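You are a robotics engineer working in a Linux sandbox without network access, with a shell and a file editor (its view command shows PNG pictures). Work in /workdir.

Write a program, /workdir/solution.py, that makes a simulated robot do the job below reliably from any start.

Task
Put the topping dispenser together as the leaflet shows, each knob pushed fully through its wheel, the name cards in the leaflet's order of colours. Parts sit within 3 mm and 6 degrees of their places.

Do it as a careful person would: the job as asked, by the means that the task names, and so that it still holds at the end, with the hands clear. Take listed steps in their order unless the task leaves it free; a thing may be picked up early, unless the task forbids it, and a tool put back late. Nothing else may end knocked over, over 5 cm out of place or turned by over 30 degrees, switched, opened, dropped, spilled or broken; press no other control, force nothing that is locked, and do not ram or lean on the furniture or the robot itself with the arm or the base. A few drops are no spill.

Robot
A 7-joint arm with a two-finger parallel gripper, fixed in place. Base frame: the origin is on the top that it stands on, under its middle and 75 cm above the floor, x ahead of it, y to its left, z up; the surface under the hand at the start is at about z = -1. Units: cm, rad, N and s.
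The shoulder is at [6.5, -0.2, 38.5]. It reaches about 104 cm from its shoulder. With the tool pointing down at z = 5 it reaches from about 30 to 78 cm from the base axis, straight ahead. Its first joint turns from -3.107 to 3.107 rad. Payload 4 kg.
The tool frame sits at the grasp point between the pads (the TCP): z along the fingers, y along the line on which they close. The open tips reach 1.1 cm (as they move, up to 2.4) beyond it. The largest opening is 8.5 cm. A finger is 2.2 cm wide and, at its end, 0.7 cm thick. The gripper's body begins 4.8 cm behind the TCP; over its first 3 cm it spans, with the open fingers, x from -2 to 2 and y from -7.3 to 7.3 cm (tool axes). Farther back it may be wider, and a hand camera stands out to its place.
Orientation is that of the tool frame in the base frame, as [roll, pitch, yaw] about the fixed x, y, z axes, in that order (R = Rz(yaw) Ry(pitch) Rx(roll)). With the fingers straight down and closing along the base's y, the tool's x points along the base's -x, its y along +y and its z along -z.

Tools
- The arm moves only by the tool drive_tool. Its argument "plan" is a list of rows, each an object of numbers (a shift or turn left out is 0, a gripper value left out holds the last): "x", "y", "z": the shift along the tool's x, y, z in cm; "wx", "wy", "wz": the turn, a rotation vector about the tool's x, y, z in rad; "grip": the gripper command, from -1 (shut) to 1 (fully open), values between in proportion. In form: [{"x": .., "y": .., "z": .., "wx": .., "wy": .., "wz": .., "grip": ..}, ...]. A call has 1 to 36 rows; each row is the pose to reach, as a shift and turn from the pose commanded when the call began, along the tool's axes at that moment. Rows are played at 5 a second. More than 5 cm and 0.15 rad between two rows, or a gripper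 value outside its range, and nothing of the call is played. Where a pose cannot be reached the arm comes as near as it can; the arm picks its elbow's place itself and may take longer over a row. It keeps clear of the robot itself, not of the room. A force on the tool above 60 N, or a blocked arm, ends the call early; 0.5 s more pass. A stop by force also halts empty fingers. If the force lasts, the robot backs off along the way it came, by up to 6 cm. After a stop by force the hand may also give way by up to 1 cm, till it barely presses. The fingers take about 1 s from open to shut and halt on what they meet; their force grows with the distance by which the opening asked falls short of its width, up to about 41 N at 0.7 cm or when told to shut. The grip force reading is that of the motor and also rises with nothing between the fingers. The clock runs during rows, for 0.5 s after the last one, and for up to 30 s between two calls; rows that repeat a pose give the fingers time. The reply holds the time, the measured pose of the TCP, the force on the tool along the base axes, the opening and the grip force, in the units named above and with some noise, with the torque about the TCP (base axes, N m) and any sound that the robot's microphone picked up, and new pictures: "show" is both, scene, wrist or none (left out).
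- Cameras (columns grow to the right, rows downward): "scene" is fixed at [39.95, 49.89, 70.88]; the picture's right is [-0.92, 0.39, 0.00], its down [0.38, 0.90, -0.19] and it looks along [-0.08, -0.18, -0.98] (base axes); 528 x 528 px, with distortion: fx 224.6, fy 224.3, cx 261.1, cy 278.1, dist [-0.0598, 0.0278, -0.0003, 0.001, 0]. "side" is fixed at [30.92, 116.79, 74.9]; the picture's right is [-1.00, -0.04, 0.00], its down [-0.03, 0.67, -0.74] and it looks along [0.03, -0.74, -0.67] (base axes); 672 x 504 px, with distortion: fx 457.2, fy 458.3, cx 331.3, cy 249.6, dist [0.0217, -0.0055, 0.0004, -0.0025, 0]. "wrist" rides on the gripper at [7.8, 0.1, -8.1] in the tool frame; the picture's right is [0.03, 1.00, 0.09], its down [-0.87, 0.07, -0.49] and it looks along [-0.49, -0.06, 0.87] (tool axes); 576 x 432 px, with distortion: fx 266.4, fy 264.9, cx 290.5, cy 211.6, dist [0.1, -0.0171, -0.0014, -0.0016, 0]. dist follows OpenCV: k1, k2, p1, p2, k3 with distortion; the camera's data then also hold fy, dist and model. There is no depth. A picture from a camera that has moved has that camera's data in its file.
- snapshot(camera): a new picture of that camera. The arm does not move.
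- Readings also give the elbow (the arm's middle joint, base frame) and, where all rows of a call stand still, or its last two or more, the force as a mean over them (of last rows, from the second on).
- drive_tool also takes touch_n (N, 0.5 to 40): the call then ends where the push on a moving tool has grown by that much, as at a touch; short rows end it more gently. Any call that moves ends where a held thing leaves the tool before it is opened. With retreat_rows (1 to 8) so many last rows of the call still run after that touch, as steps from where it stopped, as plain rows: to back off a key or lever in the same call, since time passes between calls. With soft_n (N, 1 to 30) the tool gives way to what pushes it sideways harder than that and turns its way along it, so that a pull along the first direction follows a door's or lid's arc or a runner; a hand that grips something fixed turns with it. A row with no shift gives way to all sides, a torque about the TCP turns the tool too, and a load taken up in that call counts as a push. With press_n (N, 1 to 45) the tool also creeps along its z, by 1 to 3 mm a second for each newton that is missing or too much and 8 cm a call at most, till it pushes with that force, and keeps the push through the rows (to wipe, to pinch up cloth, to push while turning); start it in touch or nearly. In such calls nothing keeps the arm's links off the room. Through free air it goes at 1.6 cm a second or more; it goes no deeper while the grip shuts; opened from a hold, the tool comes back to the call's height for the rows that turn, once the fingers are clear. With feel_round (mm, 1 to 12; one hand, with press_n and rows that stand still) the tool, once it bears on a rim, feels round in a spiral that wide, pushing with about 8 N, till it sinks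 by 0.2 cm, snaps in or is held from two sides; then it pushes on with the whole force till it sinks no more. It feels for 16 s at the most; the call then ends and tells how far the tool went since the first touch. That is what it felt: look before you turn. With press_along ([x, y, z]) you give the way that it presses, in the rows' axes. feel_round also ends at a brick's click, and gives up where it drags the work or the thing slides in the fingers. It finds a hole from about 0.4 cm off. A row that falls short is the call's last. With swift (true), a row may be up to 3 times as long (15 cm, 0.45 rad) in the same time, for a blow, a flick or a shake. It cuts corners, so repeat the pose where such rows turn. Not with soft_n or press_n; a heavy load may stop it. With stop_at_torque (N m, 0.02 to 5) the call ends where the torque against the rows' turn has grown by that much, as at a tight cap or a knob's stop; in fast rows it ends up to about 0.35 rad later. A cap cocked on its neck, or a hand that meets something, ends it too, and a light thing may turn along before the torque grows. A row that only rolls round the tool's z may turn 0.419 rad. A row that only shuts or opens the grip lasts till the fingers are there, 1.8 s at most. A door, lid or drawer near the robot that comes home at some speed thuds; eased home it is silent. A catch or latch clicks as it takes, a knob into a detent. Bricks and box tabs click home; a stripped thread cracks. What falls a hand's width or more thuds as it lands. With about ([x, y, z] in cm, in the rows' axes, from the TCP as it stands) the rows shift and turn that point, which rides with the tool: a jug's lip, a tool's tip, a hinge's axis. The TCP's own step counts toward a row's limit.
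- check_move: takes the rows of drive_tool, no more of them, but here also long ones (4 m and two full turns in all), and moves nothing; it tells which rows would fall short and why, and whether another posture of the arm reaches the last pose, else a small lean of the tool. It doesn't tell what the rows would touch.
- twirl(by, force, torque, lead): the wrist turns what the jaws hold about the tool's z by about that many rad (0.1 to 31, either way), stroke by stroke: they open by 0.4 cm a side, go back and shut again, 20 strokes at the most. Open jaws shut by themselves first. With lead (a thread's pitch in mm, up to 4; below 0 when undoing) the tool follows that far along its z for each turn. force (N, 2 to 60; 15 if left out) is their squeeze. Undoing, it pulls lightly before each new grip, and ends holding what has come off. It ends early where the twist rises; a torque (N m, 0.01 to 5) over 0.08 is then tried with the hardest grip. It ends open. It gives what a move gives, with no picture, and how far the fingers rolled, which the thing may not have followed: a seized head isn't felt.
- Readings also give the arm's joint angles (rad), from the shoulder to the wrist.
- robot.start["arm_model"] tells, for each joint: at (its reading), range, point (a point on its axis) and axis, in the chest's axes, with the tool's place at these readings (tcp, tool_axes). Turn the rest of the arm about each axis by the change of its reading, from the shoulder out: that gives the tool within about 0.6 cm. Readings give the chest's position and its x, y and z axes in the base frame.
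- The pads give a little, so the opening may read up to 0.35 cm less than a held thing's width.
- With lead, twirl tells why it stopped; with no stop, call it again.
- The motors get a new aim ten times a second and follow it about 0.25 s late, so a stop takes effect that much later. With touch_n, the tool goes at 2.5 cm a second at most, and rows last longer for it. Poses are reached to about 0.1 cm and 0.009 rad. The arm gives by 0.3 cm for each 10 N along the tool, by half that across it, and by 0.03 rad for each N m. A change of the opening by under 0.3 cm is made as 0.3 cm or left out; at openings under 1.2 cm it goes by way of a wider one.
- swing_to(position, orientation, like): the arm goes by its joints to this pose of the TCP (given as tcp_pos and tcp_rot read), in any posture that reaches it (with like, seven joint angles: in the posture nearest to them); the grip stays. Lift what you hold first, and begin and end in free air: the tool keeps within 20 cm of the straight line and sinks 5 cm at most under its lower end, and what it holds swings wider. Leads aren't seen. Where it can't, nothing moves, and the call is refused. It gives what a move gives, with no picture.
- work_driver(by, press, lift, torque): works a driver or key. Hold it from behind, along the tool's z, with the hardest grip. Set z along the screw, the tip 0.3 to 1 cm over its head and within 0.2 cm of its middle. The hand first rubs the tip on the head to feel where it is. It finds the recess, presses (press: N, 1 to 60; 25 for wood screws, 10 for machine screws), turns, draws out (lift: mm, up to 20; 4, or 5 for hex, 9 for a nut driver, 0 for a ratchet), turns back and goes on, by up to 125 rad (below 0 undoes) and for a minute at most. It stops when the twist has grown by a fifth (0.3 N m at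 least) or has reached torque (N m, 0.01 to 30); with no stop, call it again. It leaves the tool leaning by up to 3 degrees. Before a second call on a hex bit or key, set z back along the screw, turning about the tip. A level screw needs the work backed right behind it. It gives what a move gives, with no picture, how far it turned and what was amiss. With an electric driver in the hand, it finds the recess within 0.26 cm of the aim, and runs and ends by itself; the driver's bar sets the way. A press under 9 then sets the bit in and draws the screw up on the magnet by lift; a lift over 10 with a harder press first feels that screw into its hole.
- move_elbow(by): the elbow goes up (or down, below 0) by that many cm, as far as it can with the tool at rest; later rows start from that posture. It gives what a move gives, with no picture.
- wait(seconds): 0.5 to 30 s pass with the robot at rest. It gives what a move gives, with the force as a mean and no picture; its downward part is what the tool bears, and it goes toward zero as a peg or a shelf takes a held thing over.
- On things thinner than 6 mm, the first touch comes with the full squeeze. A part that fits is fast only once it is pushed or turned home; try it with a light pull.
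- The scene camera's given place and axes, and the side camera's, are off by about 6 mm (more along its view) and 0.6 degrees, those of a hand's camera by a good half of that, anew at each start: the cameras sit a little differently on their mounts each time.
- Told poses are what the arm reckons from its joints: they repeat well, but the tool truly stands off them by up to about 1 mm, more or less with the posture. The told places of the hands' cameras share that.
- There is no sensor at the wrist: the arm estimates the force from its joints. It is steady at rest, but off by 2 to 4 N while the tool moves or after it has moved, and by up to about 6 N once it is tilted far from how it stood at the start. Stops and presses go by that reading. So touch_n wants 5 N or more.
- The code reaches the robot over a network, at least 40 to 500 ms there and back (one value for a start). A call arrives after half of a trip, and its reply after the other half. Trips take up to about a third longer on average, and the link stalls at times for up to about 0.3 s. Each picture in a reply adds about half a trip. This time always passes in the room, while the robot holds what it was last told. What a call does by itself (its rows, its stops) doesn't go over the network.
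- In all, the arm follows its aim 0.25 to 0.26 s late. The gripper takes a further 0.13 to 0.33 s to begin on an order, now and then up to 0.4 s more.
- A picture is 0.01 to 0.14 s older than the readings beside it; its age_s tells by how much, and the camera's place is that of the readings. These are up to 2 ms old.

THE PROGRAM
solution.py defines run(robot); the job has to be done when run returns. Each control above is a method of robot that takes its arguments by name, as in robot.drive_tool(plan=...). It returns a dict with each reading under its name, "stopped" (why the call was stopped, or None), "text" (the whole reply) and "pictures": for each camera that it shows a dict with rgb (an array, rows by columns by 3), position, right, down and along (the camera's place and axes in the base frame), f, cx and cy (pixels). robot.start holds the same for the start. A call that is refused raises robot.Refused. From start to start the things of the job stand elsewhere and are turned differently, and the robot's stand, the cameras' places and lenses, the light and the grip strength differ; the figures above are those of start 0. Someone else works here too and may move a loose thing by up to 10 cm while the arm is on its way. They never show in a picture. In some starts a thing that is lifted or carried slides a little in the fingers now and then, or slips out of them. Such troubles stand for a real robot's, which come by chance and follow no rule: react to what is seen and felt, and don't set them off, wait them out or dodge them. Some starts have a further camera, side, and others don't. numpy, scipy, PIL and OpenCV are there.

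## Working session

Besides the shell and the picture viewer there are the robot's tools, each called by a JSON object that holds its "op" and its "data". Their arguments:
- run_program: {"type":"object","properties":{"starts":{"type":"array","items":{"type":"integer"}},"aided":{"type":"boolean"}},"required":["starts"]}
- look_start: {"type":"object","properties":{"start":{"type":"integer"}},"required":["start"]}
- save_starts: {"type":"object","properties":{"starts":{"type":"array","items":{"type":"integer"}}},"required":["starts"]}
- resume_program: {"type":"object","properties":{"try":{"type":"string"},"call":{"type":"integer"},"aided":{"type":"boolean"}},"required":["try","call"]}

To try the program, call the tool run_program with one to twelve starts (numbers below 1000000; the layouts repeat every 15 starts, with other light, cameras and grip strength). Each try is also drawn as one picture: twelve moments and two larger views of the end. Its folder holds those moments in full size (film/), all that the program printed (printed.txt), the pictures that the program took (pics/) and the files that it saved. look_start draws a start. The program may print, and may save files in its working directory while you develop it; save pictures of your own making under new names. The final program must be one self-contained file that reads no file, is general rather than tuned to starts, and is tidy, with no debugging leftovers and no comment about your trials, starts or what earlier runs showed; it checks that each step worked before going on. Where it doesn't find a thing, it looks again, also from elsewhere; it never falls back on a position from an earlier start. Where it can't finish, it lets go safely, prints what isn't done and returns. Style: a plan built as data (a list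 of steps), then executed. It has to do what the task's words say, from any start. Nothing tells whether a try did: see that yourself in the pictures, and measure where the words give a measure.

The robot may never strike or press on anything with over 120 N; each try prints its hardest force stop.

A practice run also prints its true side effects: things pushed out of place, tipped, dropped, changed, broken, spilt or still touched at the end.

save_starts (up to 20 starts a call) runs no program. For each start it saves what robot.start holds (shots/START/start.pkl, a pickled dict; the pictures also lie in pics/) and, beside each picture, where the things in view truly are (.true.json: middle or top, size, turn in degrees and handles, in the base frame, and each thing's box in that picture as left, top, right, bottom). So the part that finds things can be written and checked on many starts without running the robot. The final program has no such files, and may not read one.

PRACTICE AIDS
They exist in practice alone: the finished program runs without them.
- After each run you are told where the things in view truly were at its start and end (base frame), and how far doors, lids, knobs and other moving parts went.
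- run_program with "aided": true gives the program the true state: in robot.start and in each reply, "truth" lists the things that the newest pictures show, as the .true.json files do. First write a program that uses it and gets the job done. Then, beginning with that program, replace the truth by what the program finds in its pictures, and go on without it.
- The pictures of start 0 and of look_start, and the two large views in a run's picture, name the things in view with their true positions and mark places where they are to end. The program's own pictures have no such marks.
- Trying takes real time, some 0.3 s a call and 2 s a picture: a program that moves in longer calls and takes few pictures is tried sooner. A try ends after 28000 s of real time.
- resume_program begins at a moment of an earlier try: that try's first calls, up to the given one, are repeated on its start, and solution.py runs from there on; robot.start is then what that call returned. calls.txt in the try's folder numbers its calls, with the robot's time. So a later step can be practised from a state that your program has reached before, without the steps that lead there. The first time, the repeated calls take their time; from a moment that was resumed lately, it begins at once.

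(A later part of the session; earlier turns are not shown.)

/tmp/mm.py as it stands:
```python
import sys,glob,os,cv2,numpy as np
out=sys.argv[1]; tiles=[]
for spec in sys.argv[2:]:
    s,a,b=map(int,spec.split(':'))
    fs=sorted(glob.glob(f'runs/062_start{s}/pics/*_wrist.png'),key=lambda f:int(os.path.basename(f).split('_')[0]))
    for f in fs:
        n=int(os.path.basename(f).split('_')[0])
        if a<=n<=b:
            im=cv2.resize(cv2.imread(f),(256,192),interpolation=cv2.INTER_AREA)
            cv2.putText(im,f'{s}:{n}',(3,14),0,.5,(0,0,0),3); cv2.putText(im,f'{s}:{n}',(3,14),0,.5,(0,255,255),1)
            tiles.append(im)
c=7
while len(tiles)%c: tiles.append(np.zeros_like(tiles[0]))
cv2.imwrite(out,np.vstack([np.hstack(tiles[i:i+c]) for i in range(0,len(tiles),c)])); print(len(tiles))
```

View /tmp/m126.png

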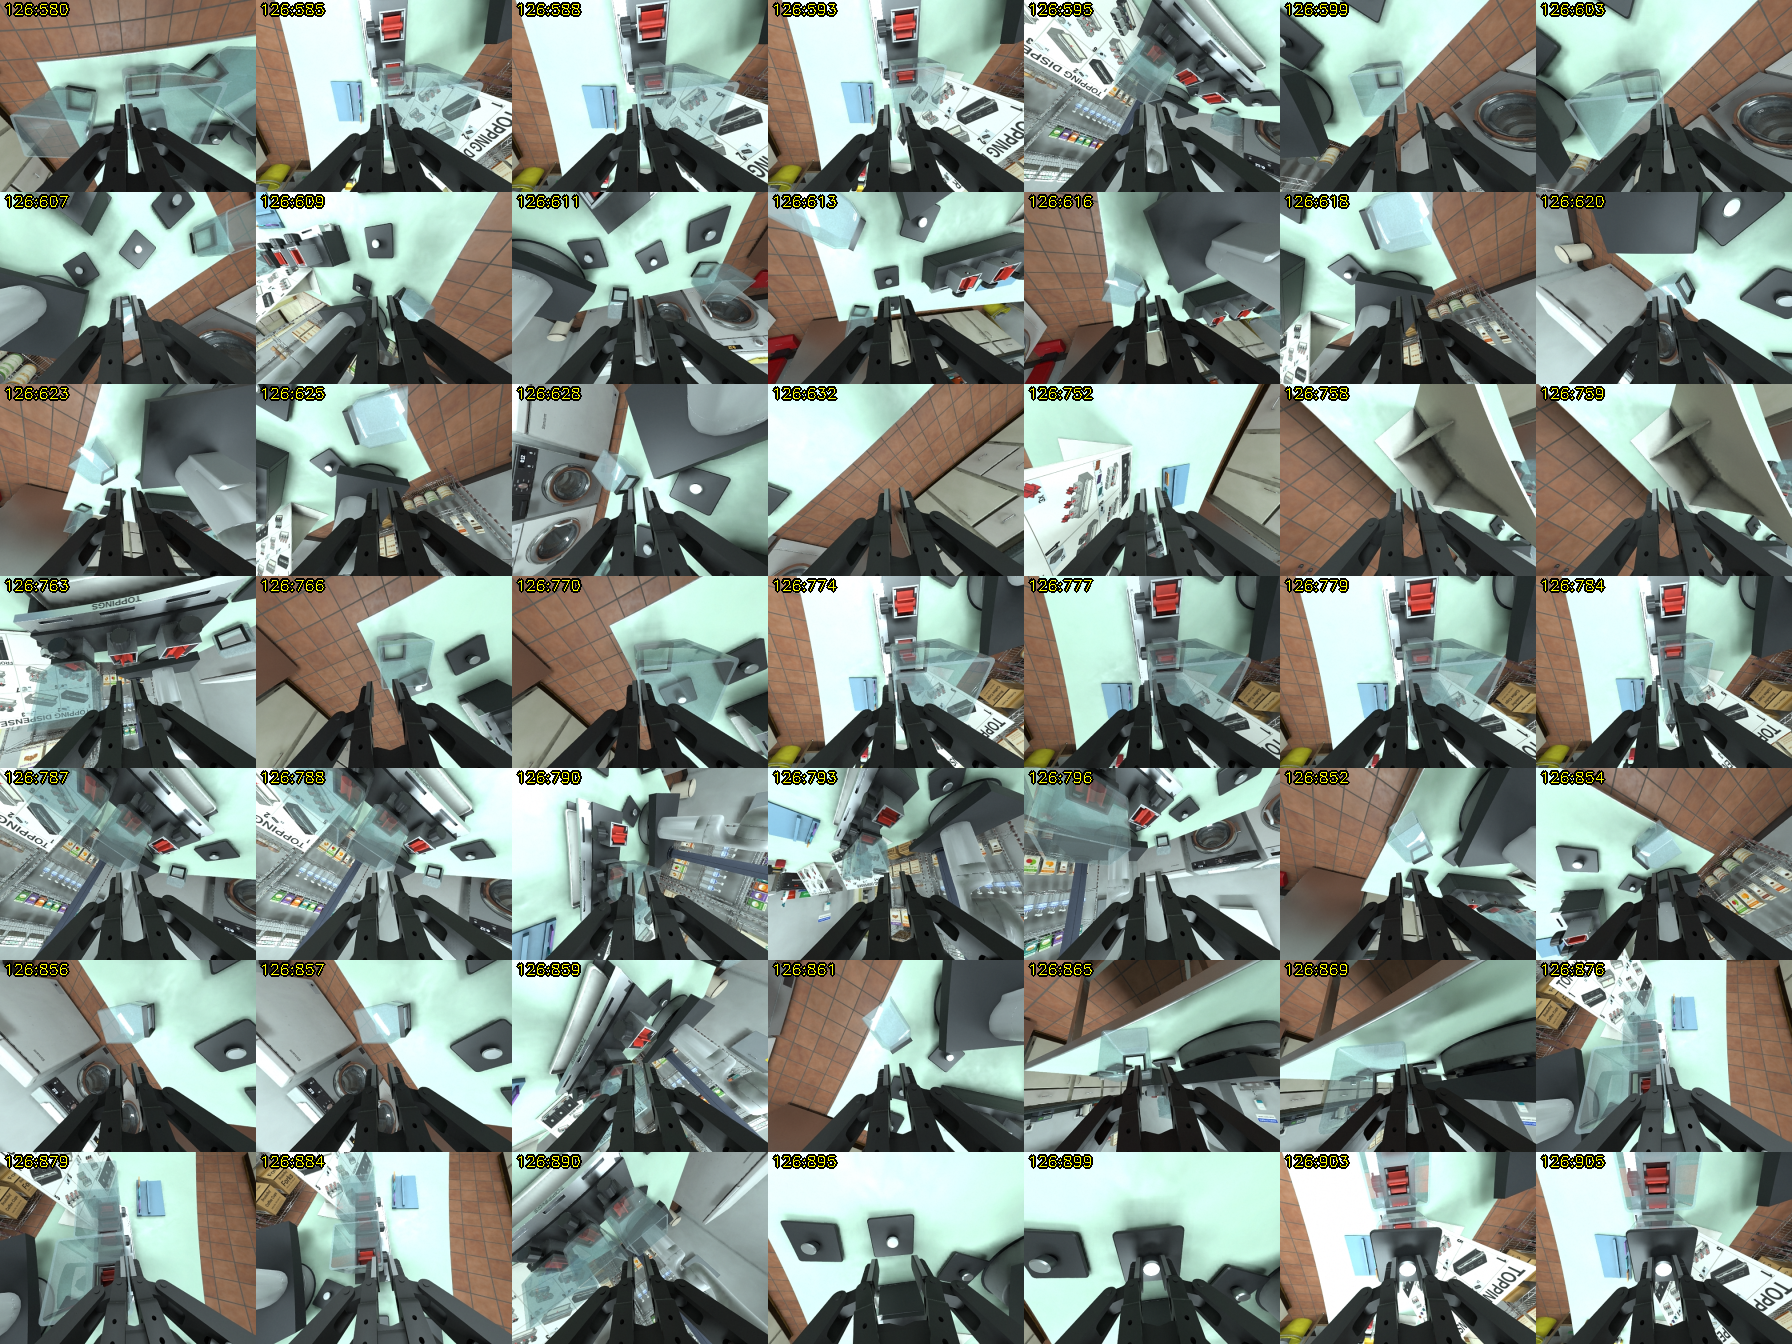

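View /tmp/m125.png

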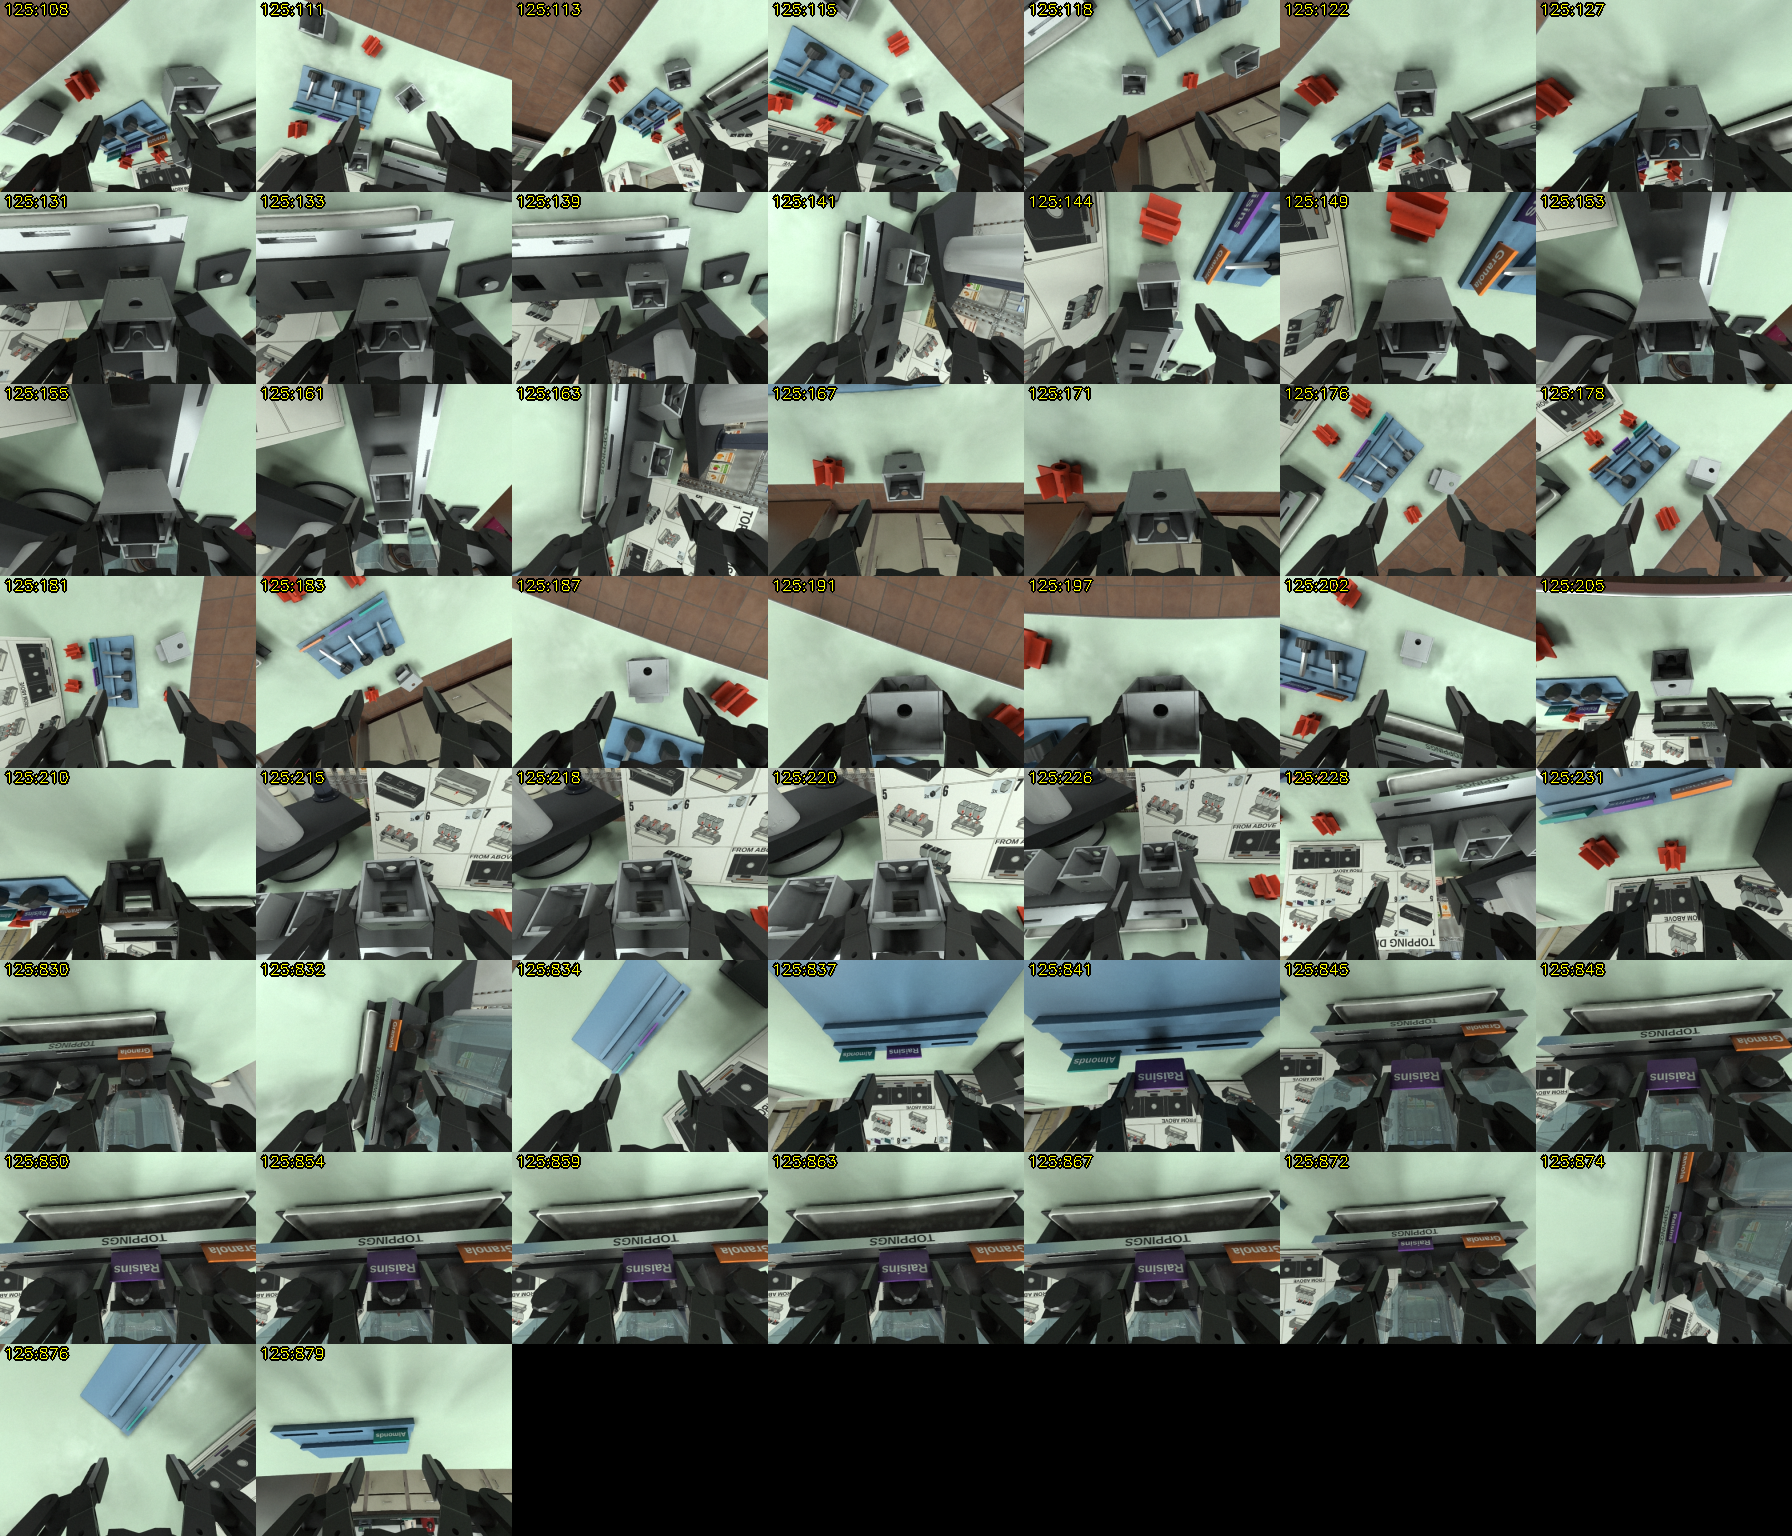

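```bash
cd /workdir && python /tmp/mm.py /tmp/ma.png 118:118:150 119:636:690 120:674:735 121:104:140; python /tmp/mm.py /tmp/mb.png 122:128:185 122:690:725 123:205:245 124:172:222; python /tmp/mm.py /tmp/mc.png 127:255:325 127:775:810 126:66:100 119:718:735 124:700:725 120:240:275
```

```text
56
56
70
```

View /tmp/ma.png

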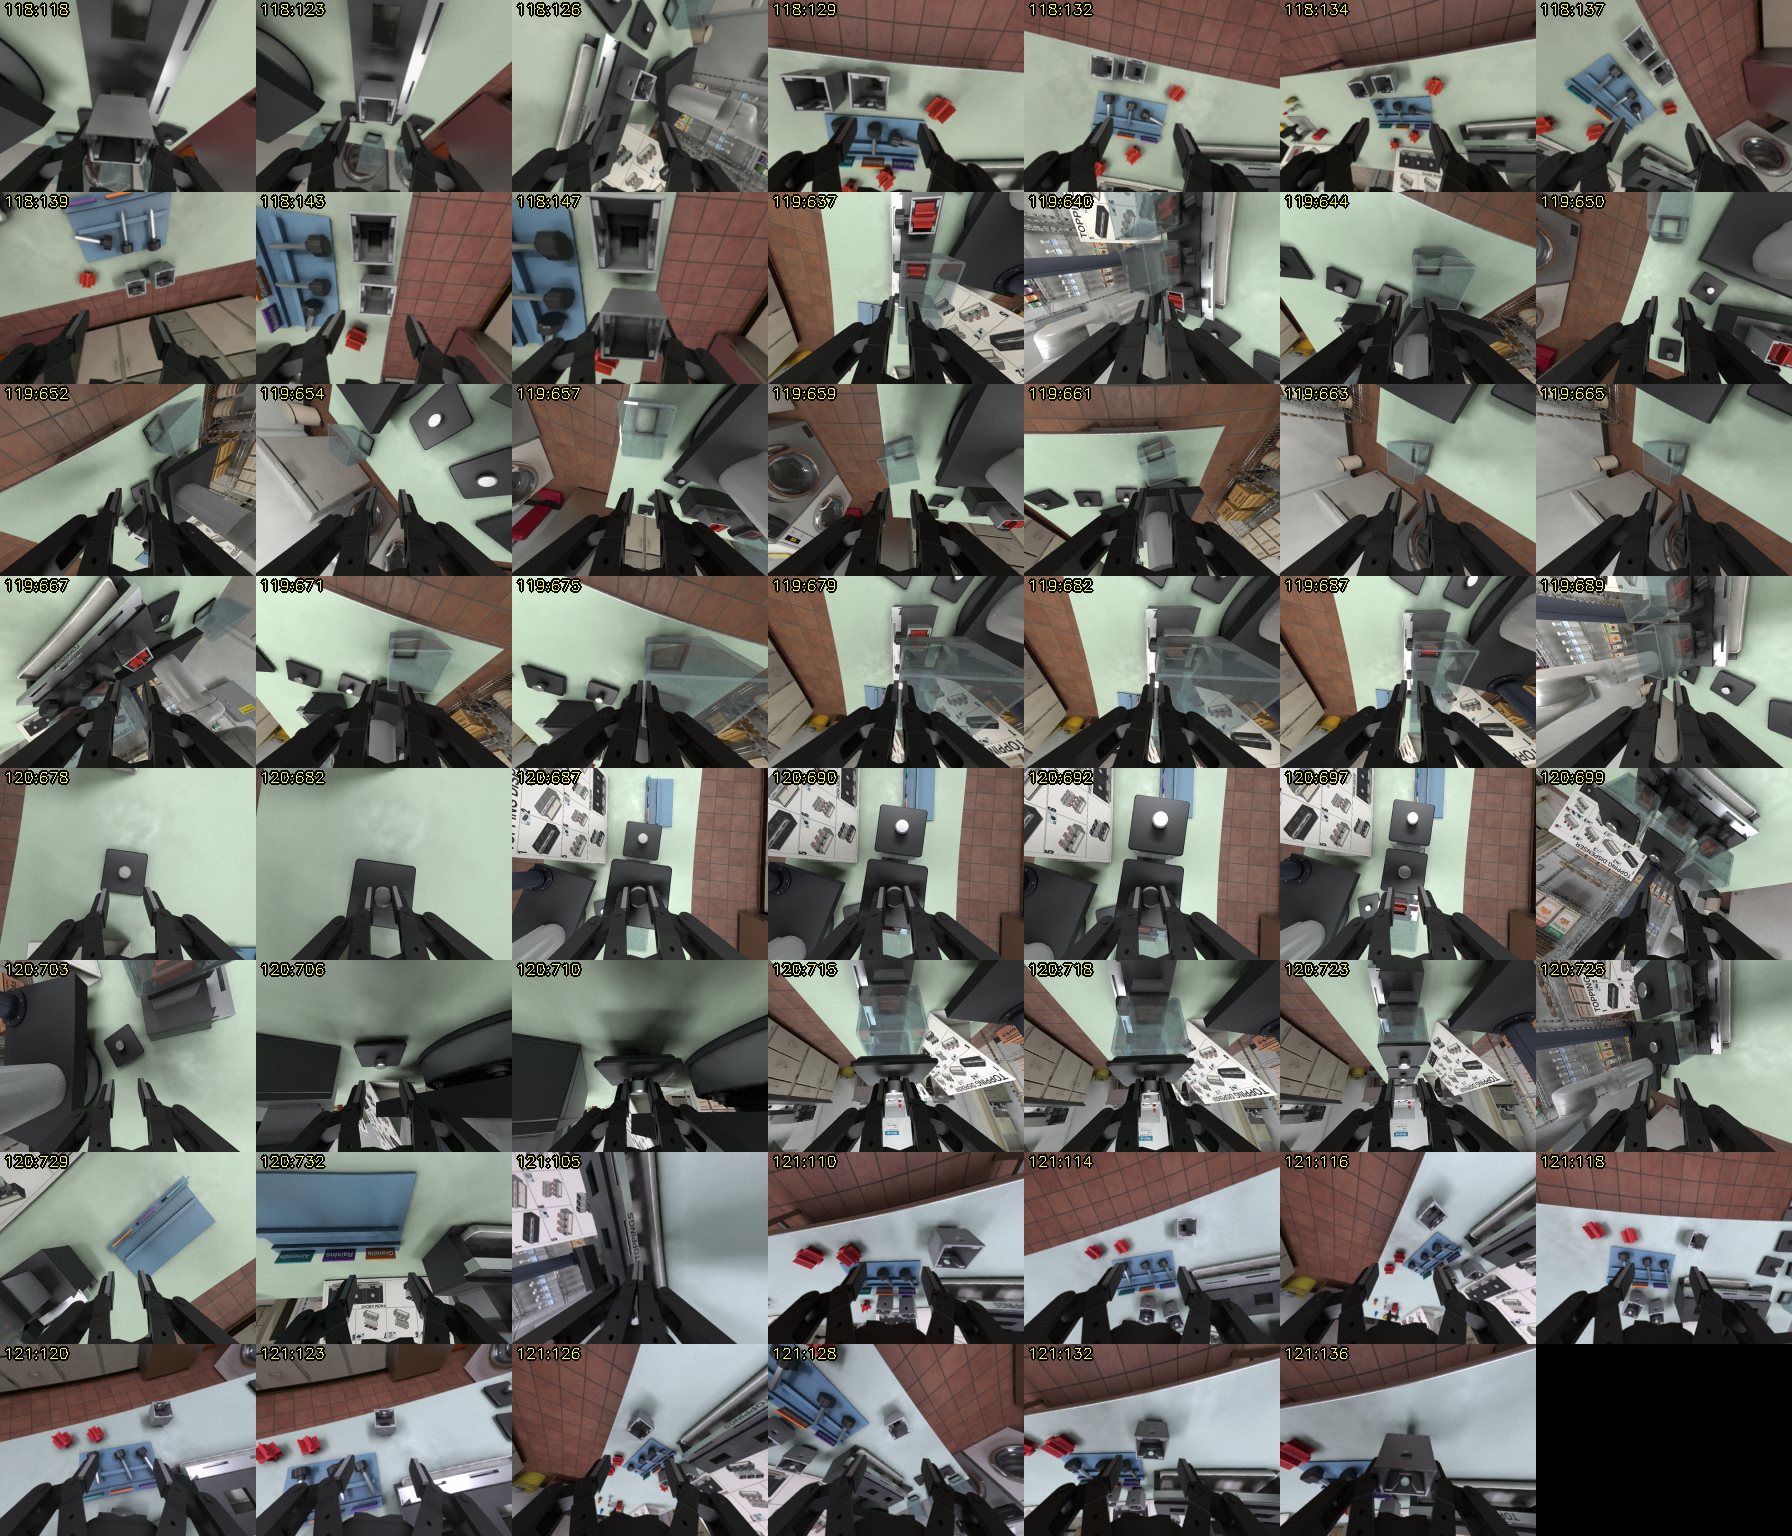

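View /tmp/mb.png

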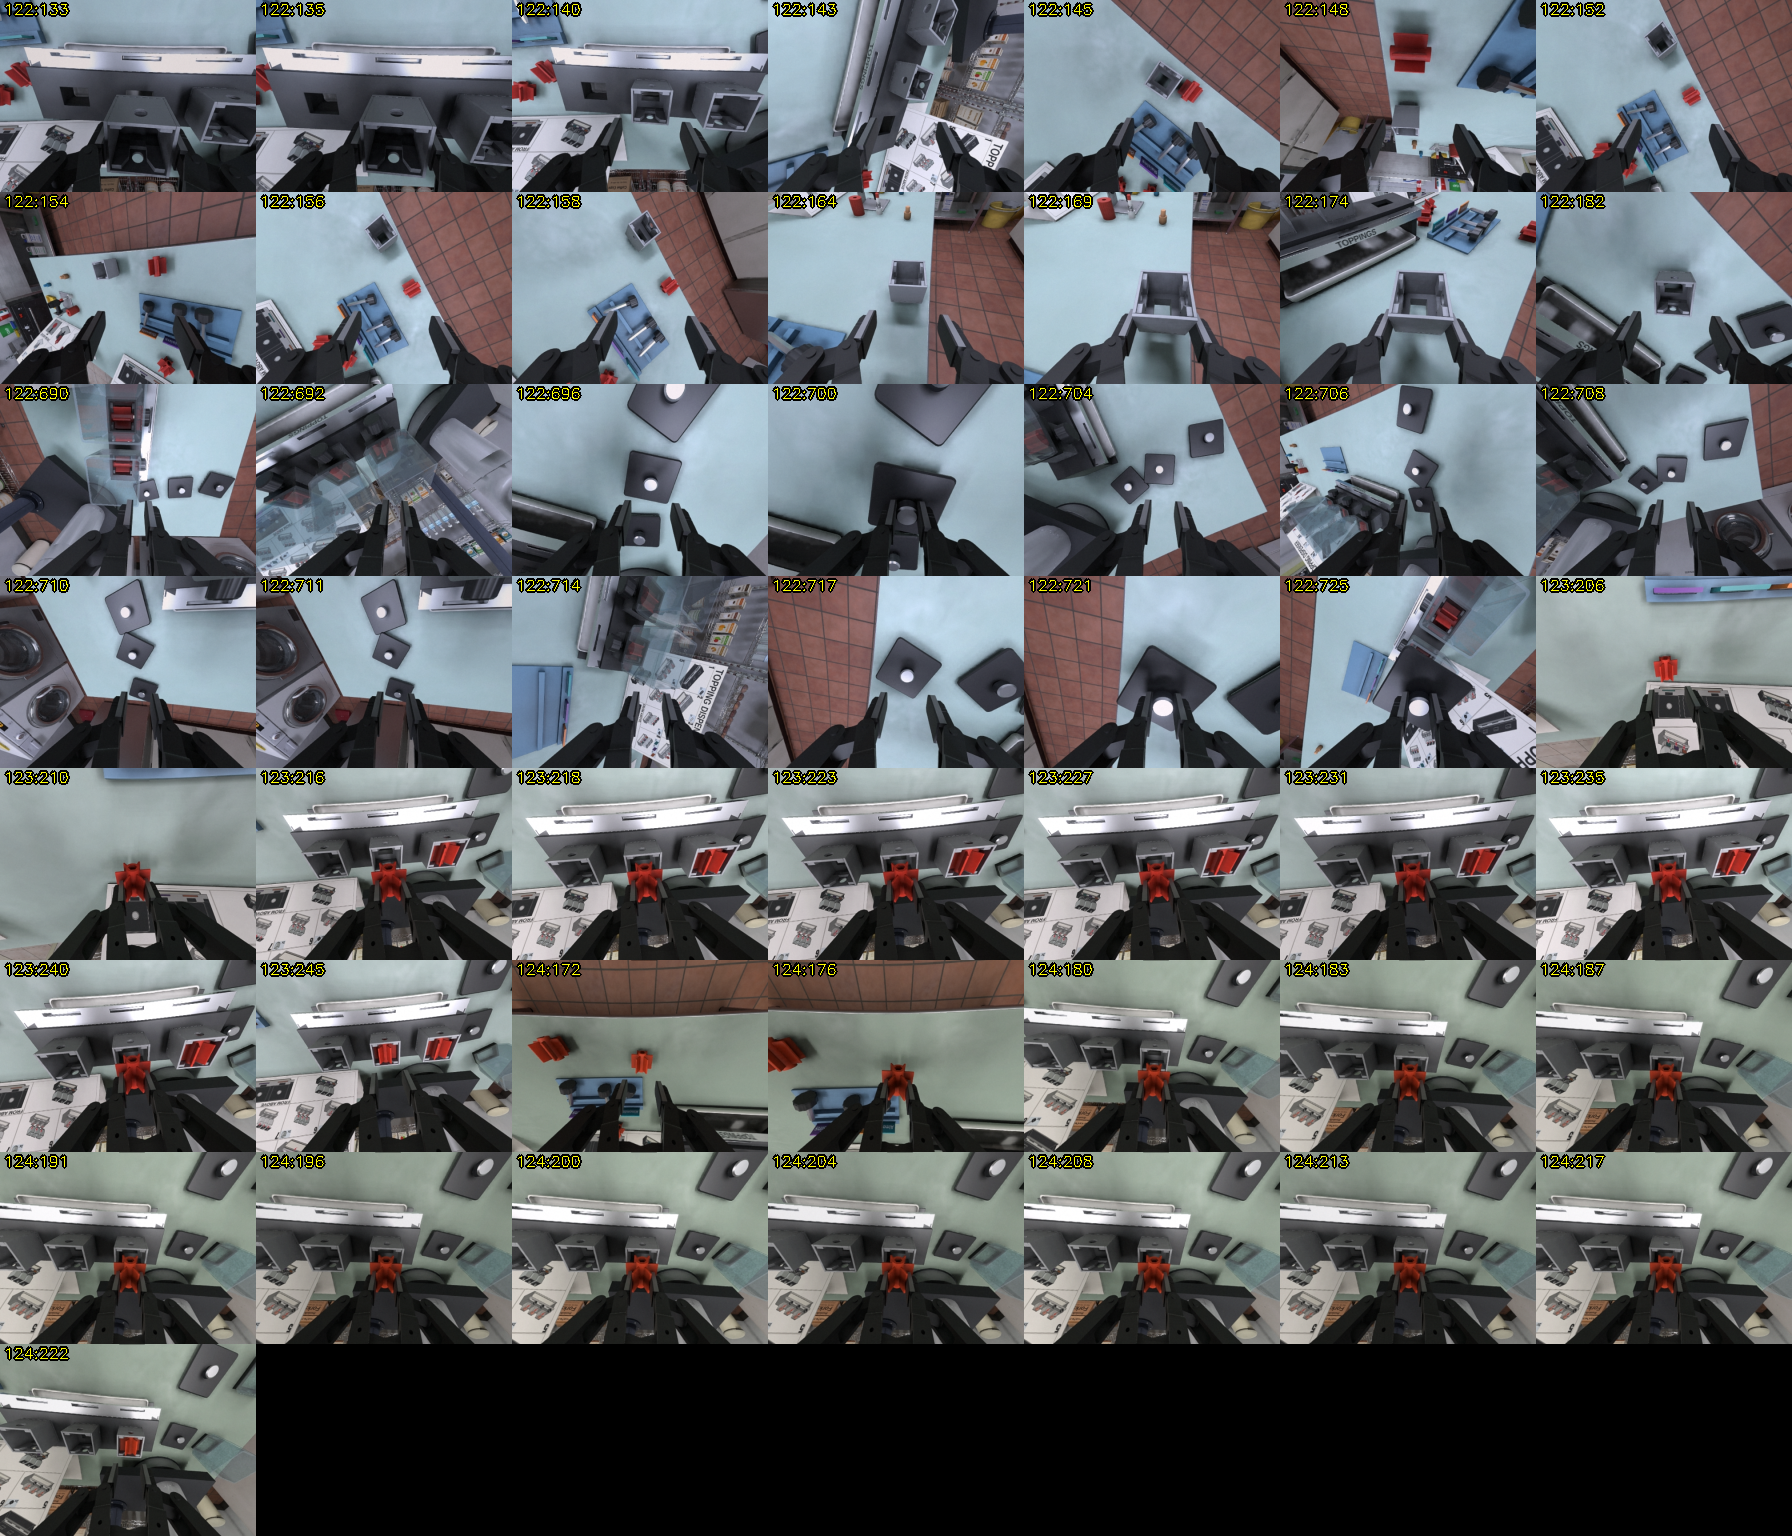

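View /tmp/mc.png

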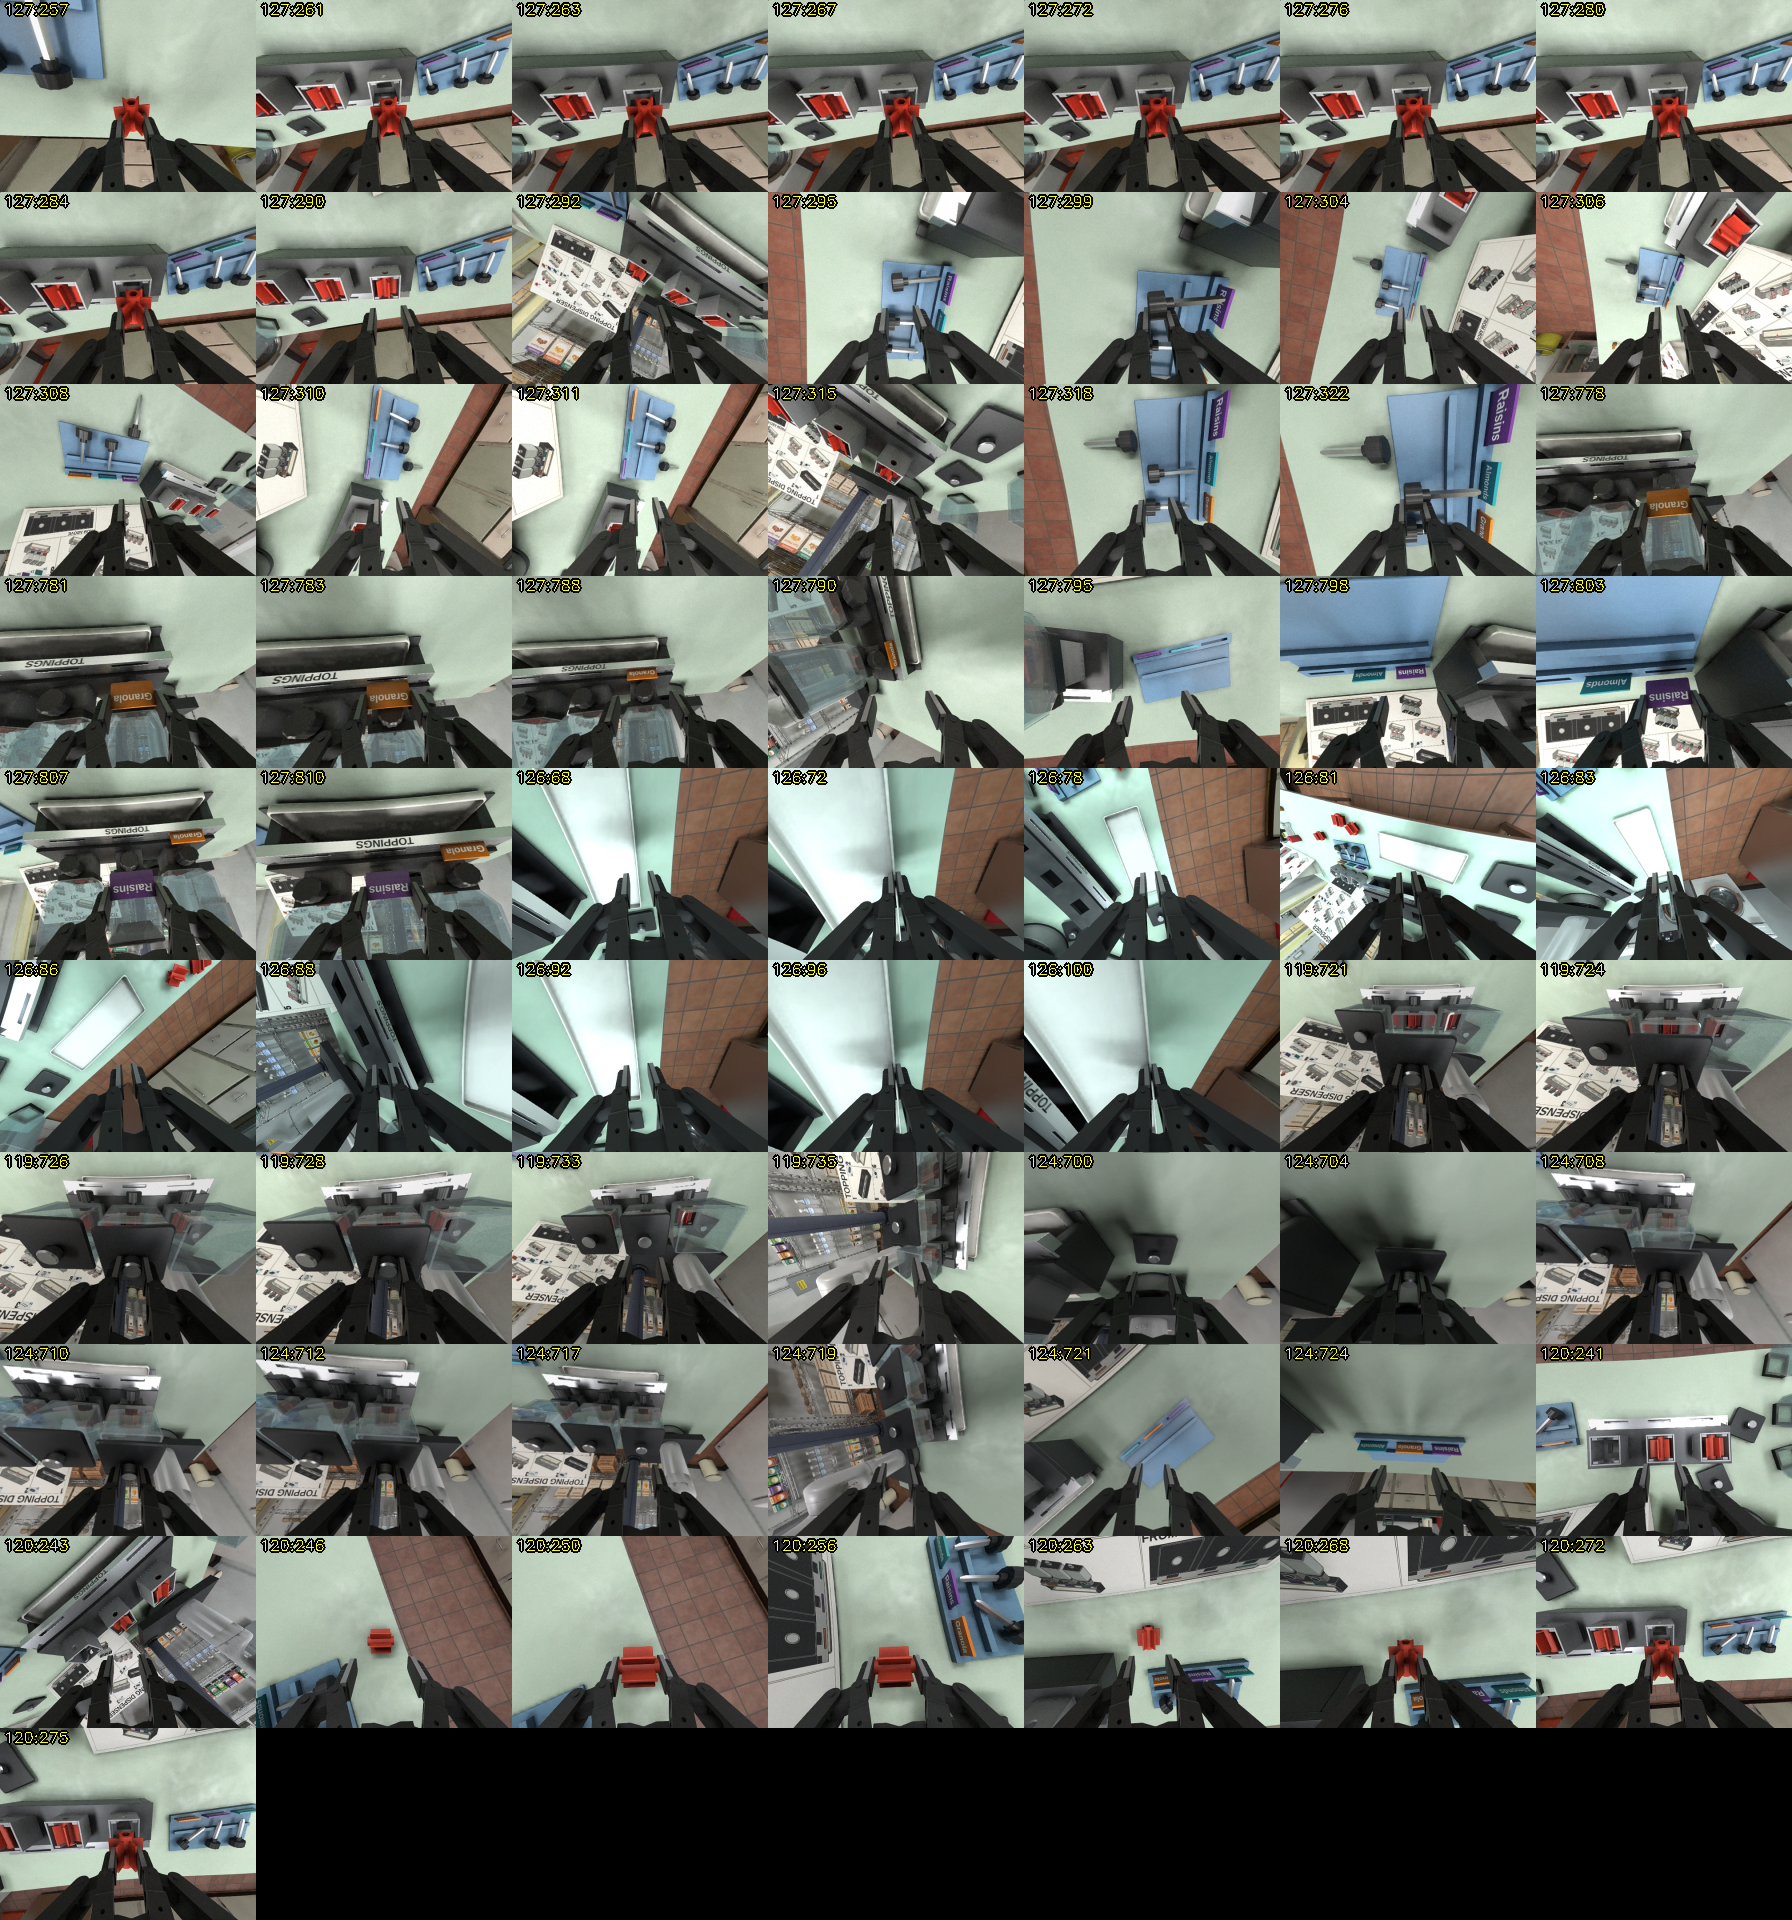

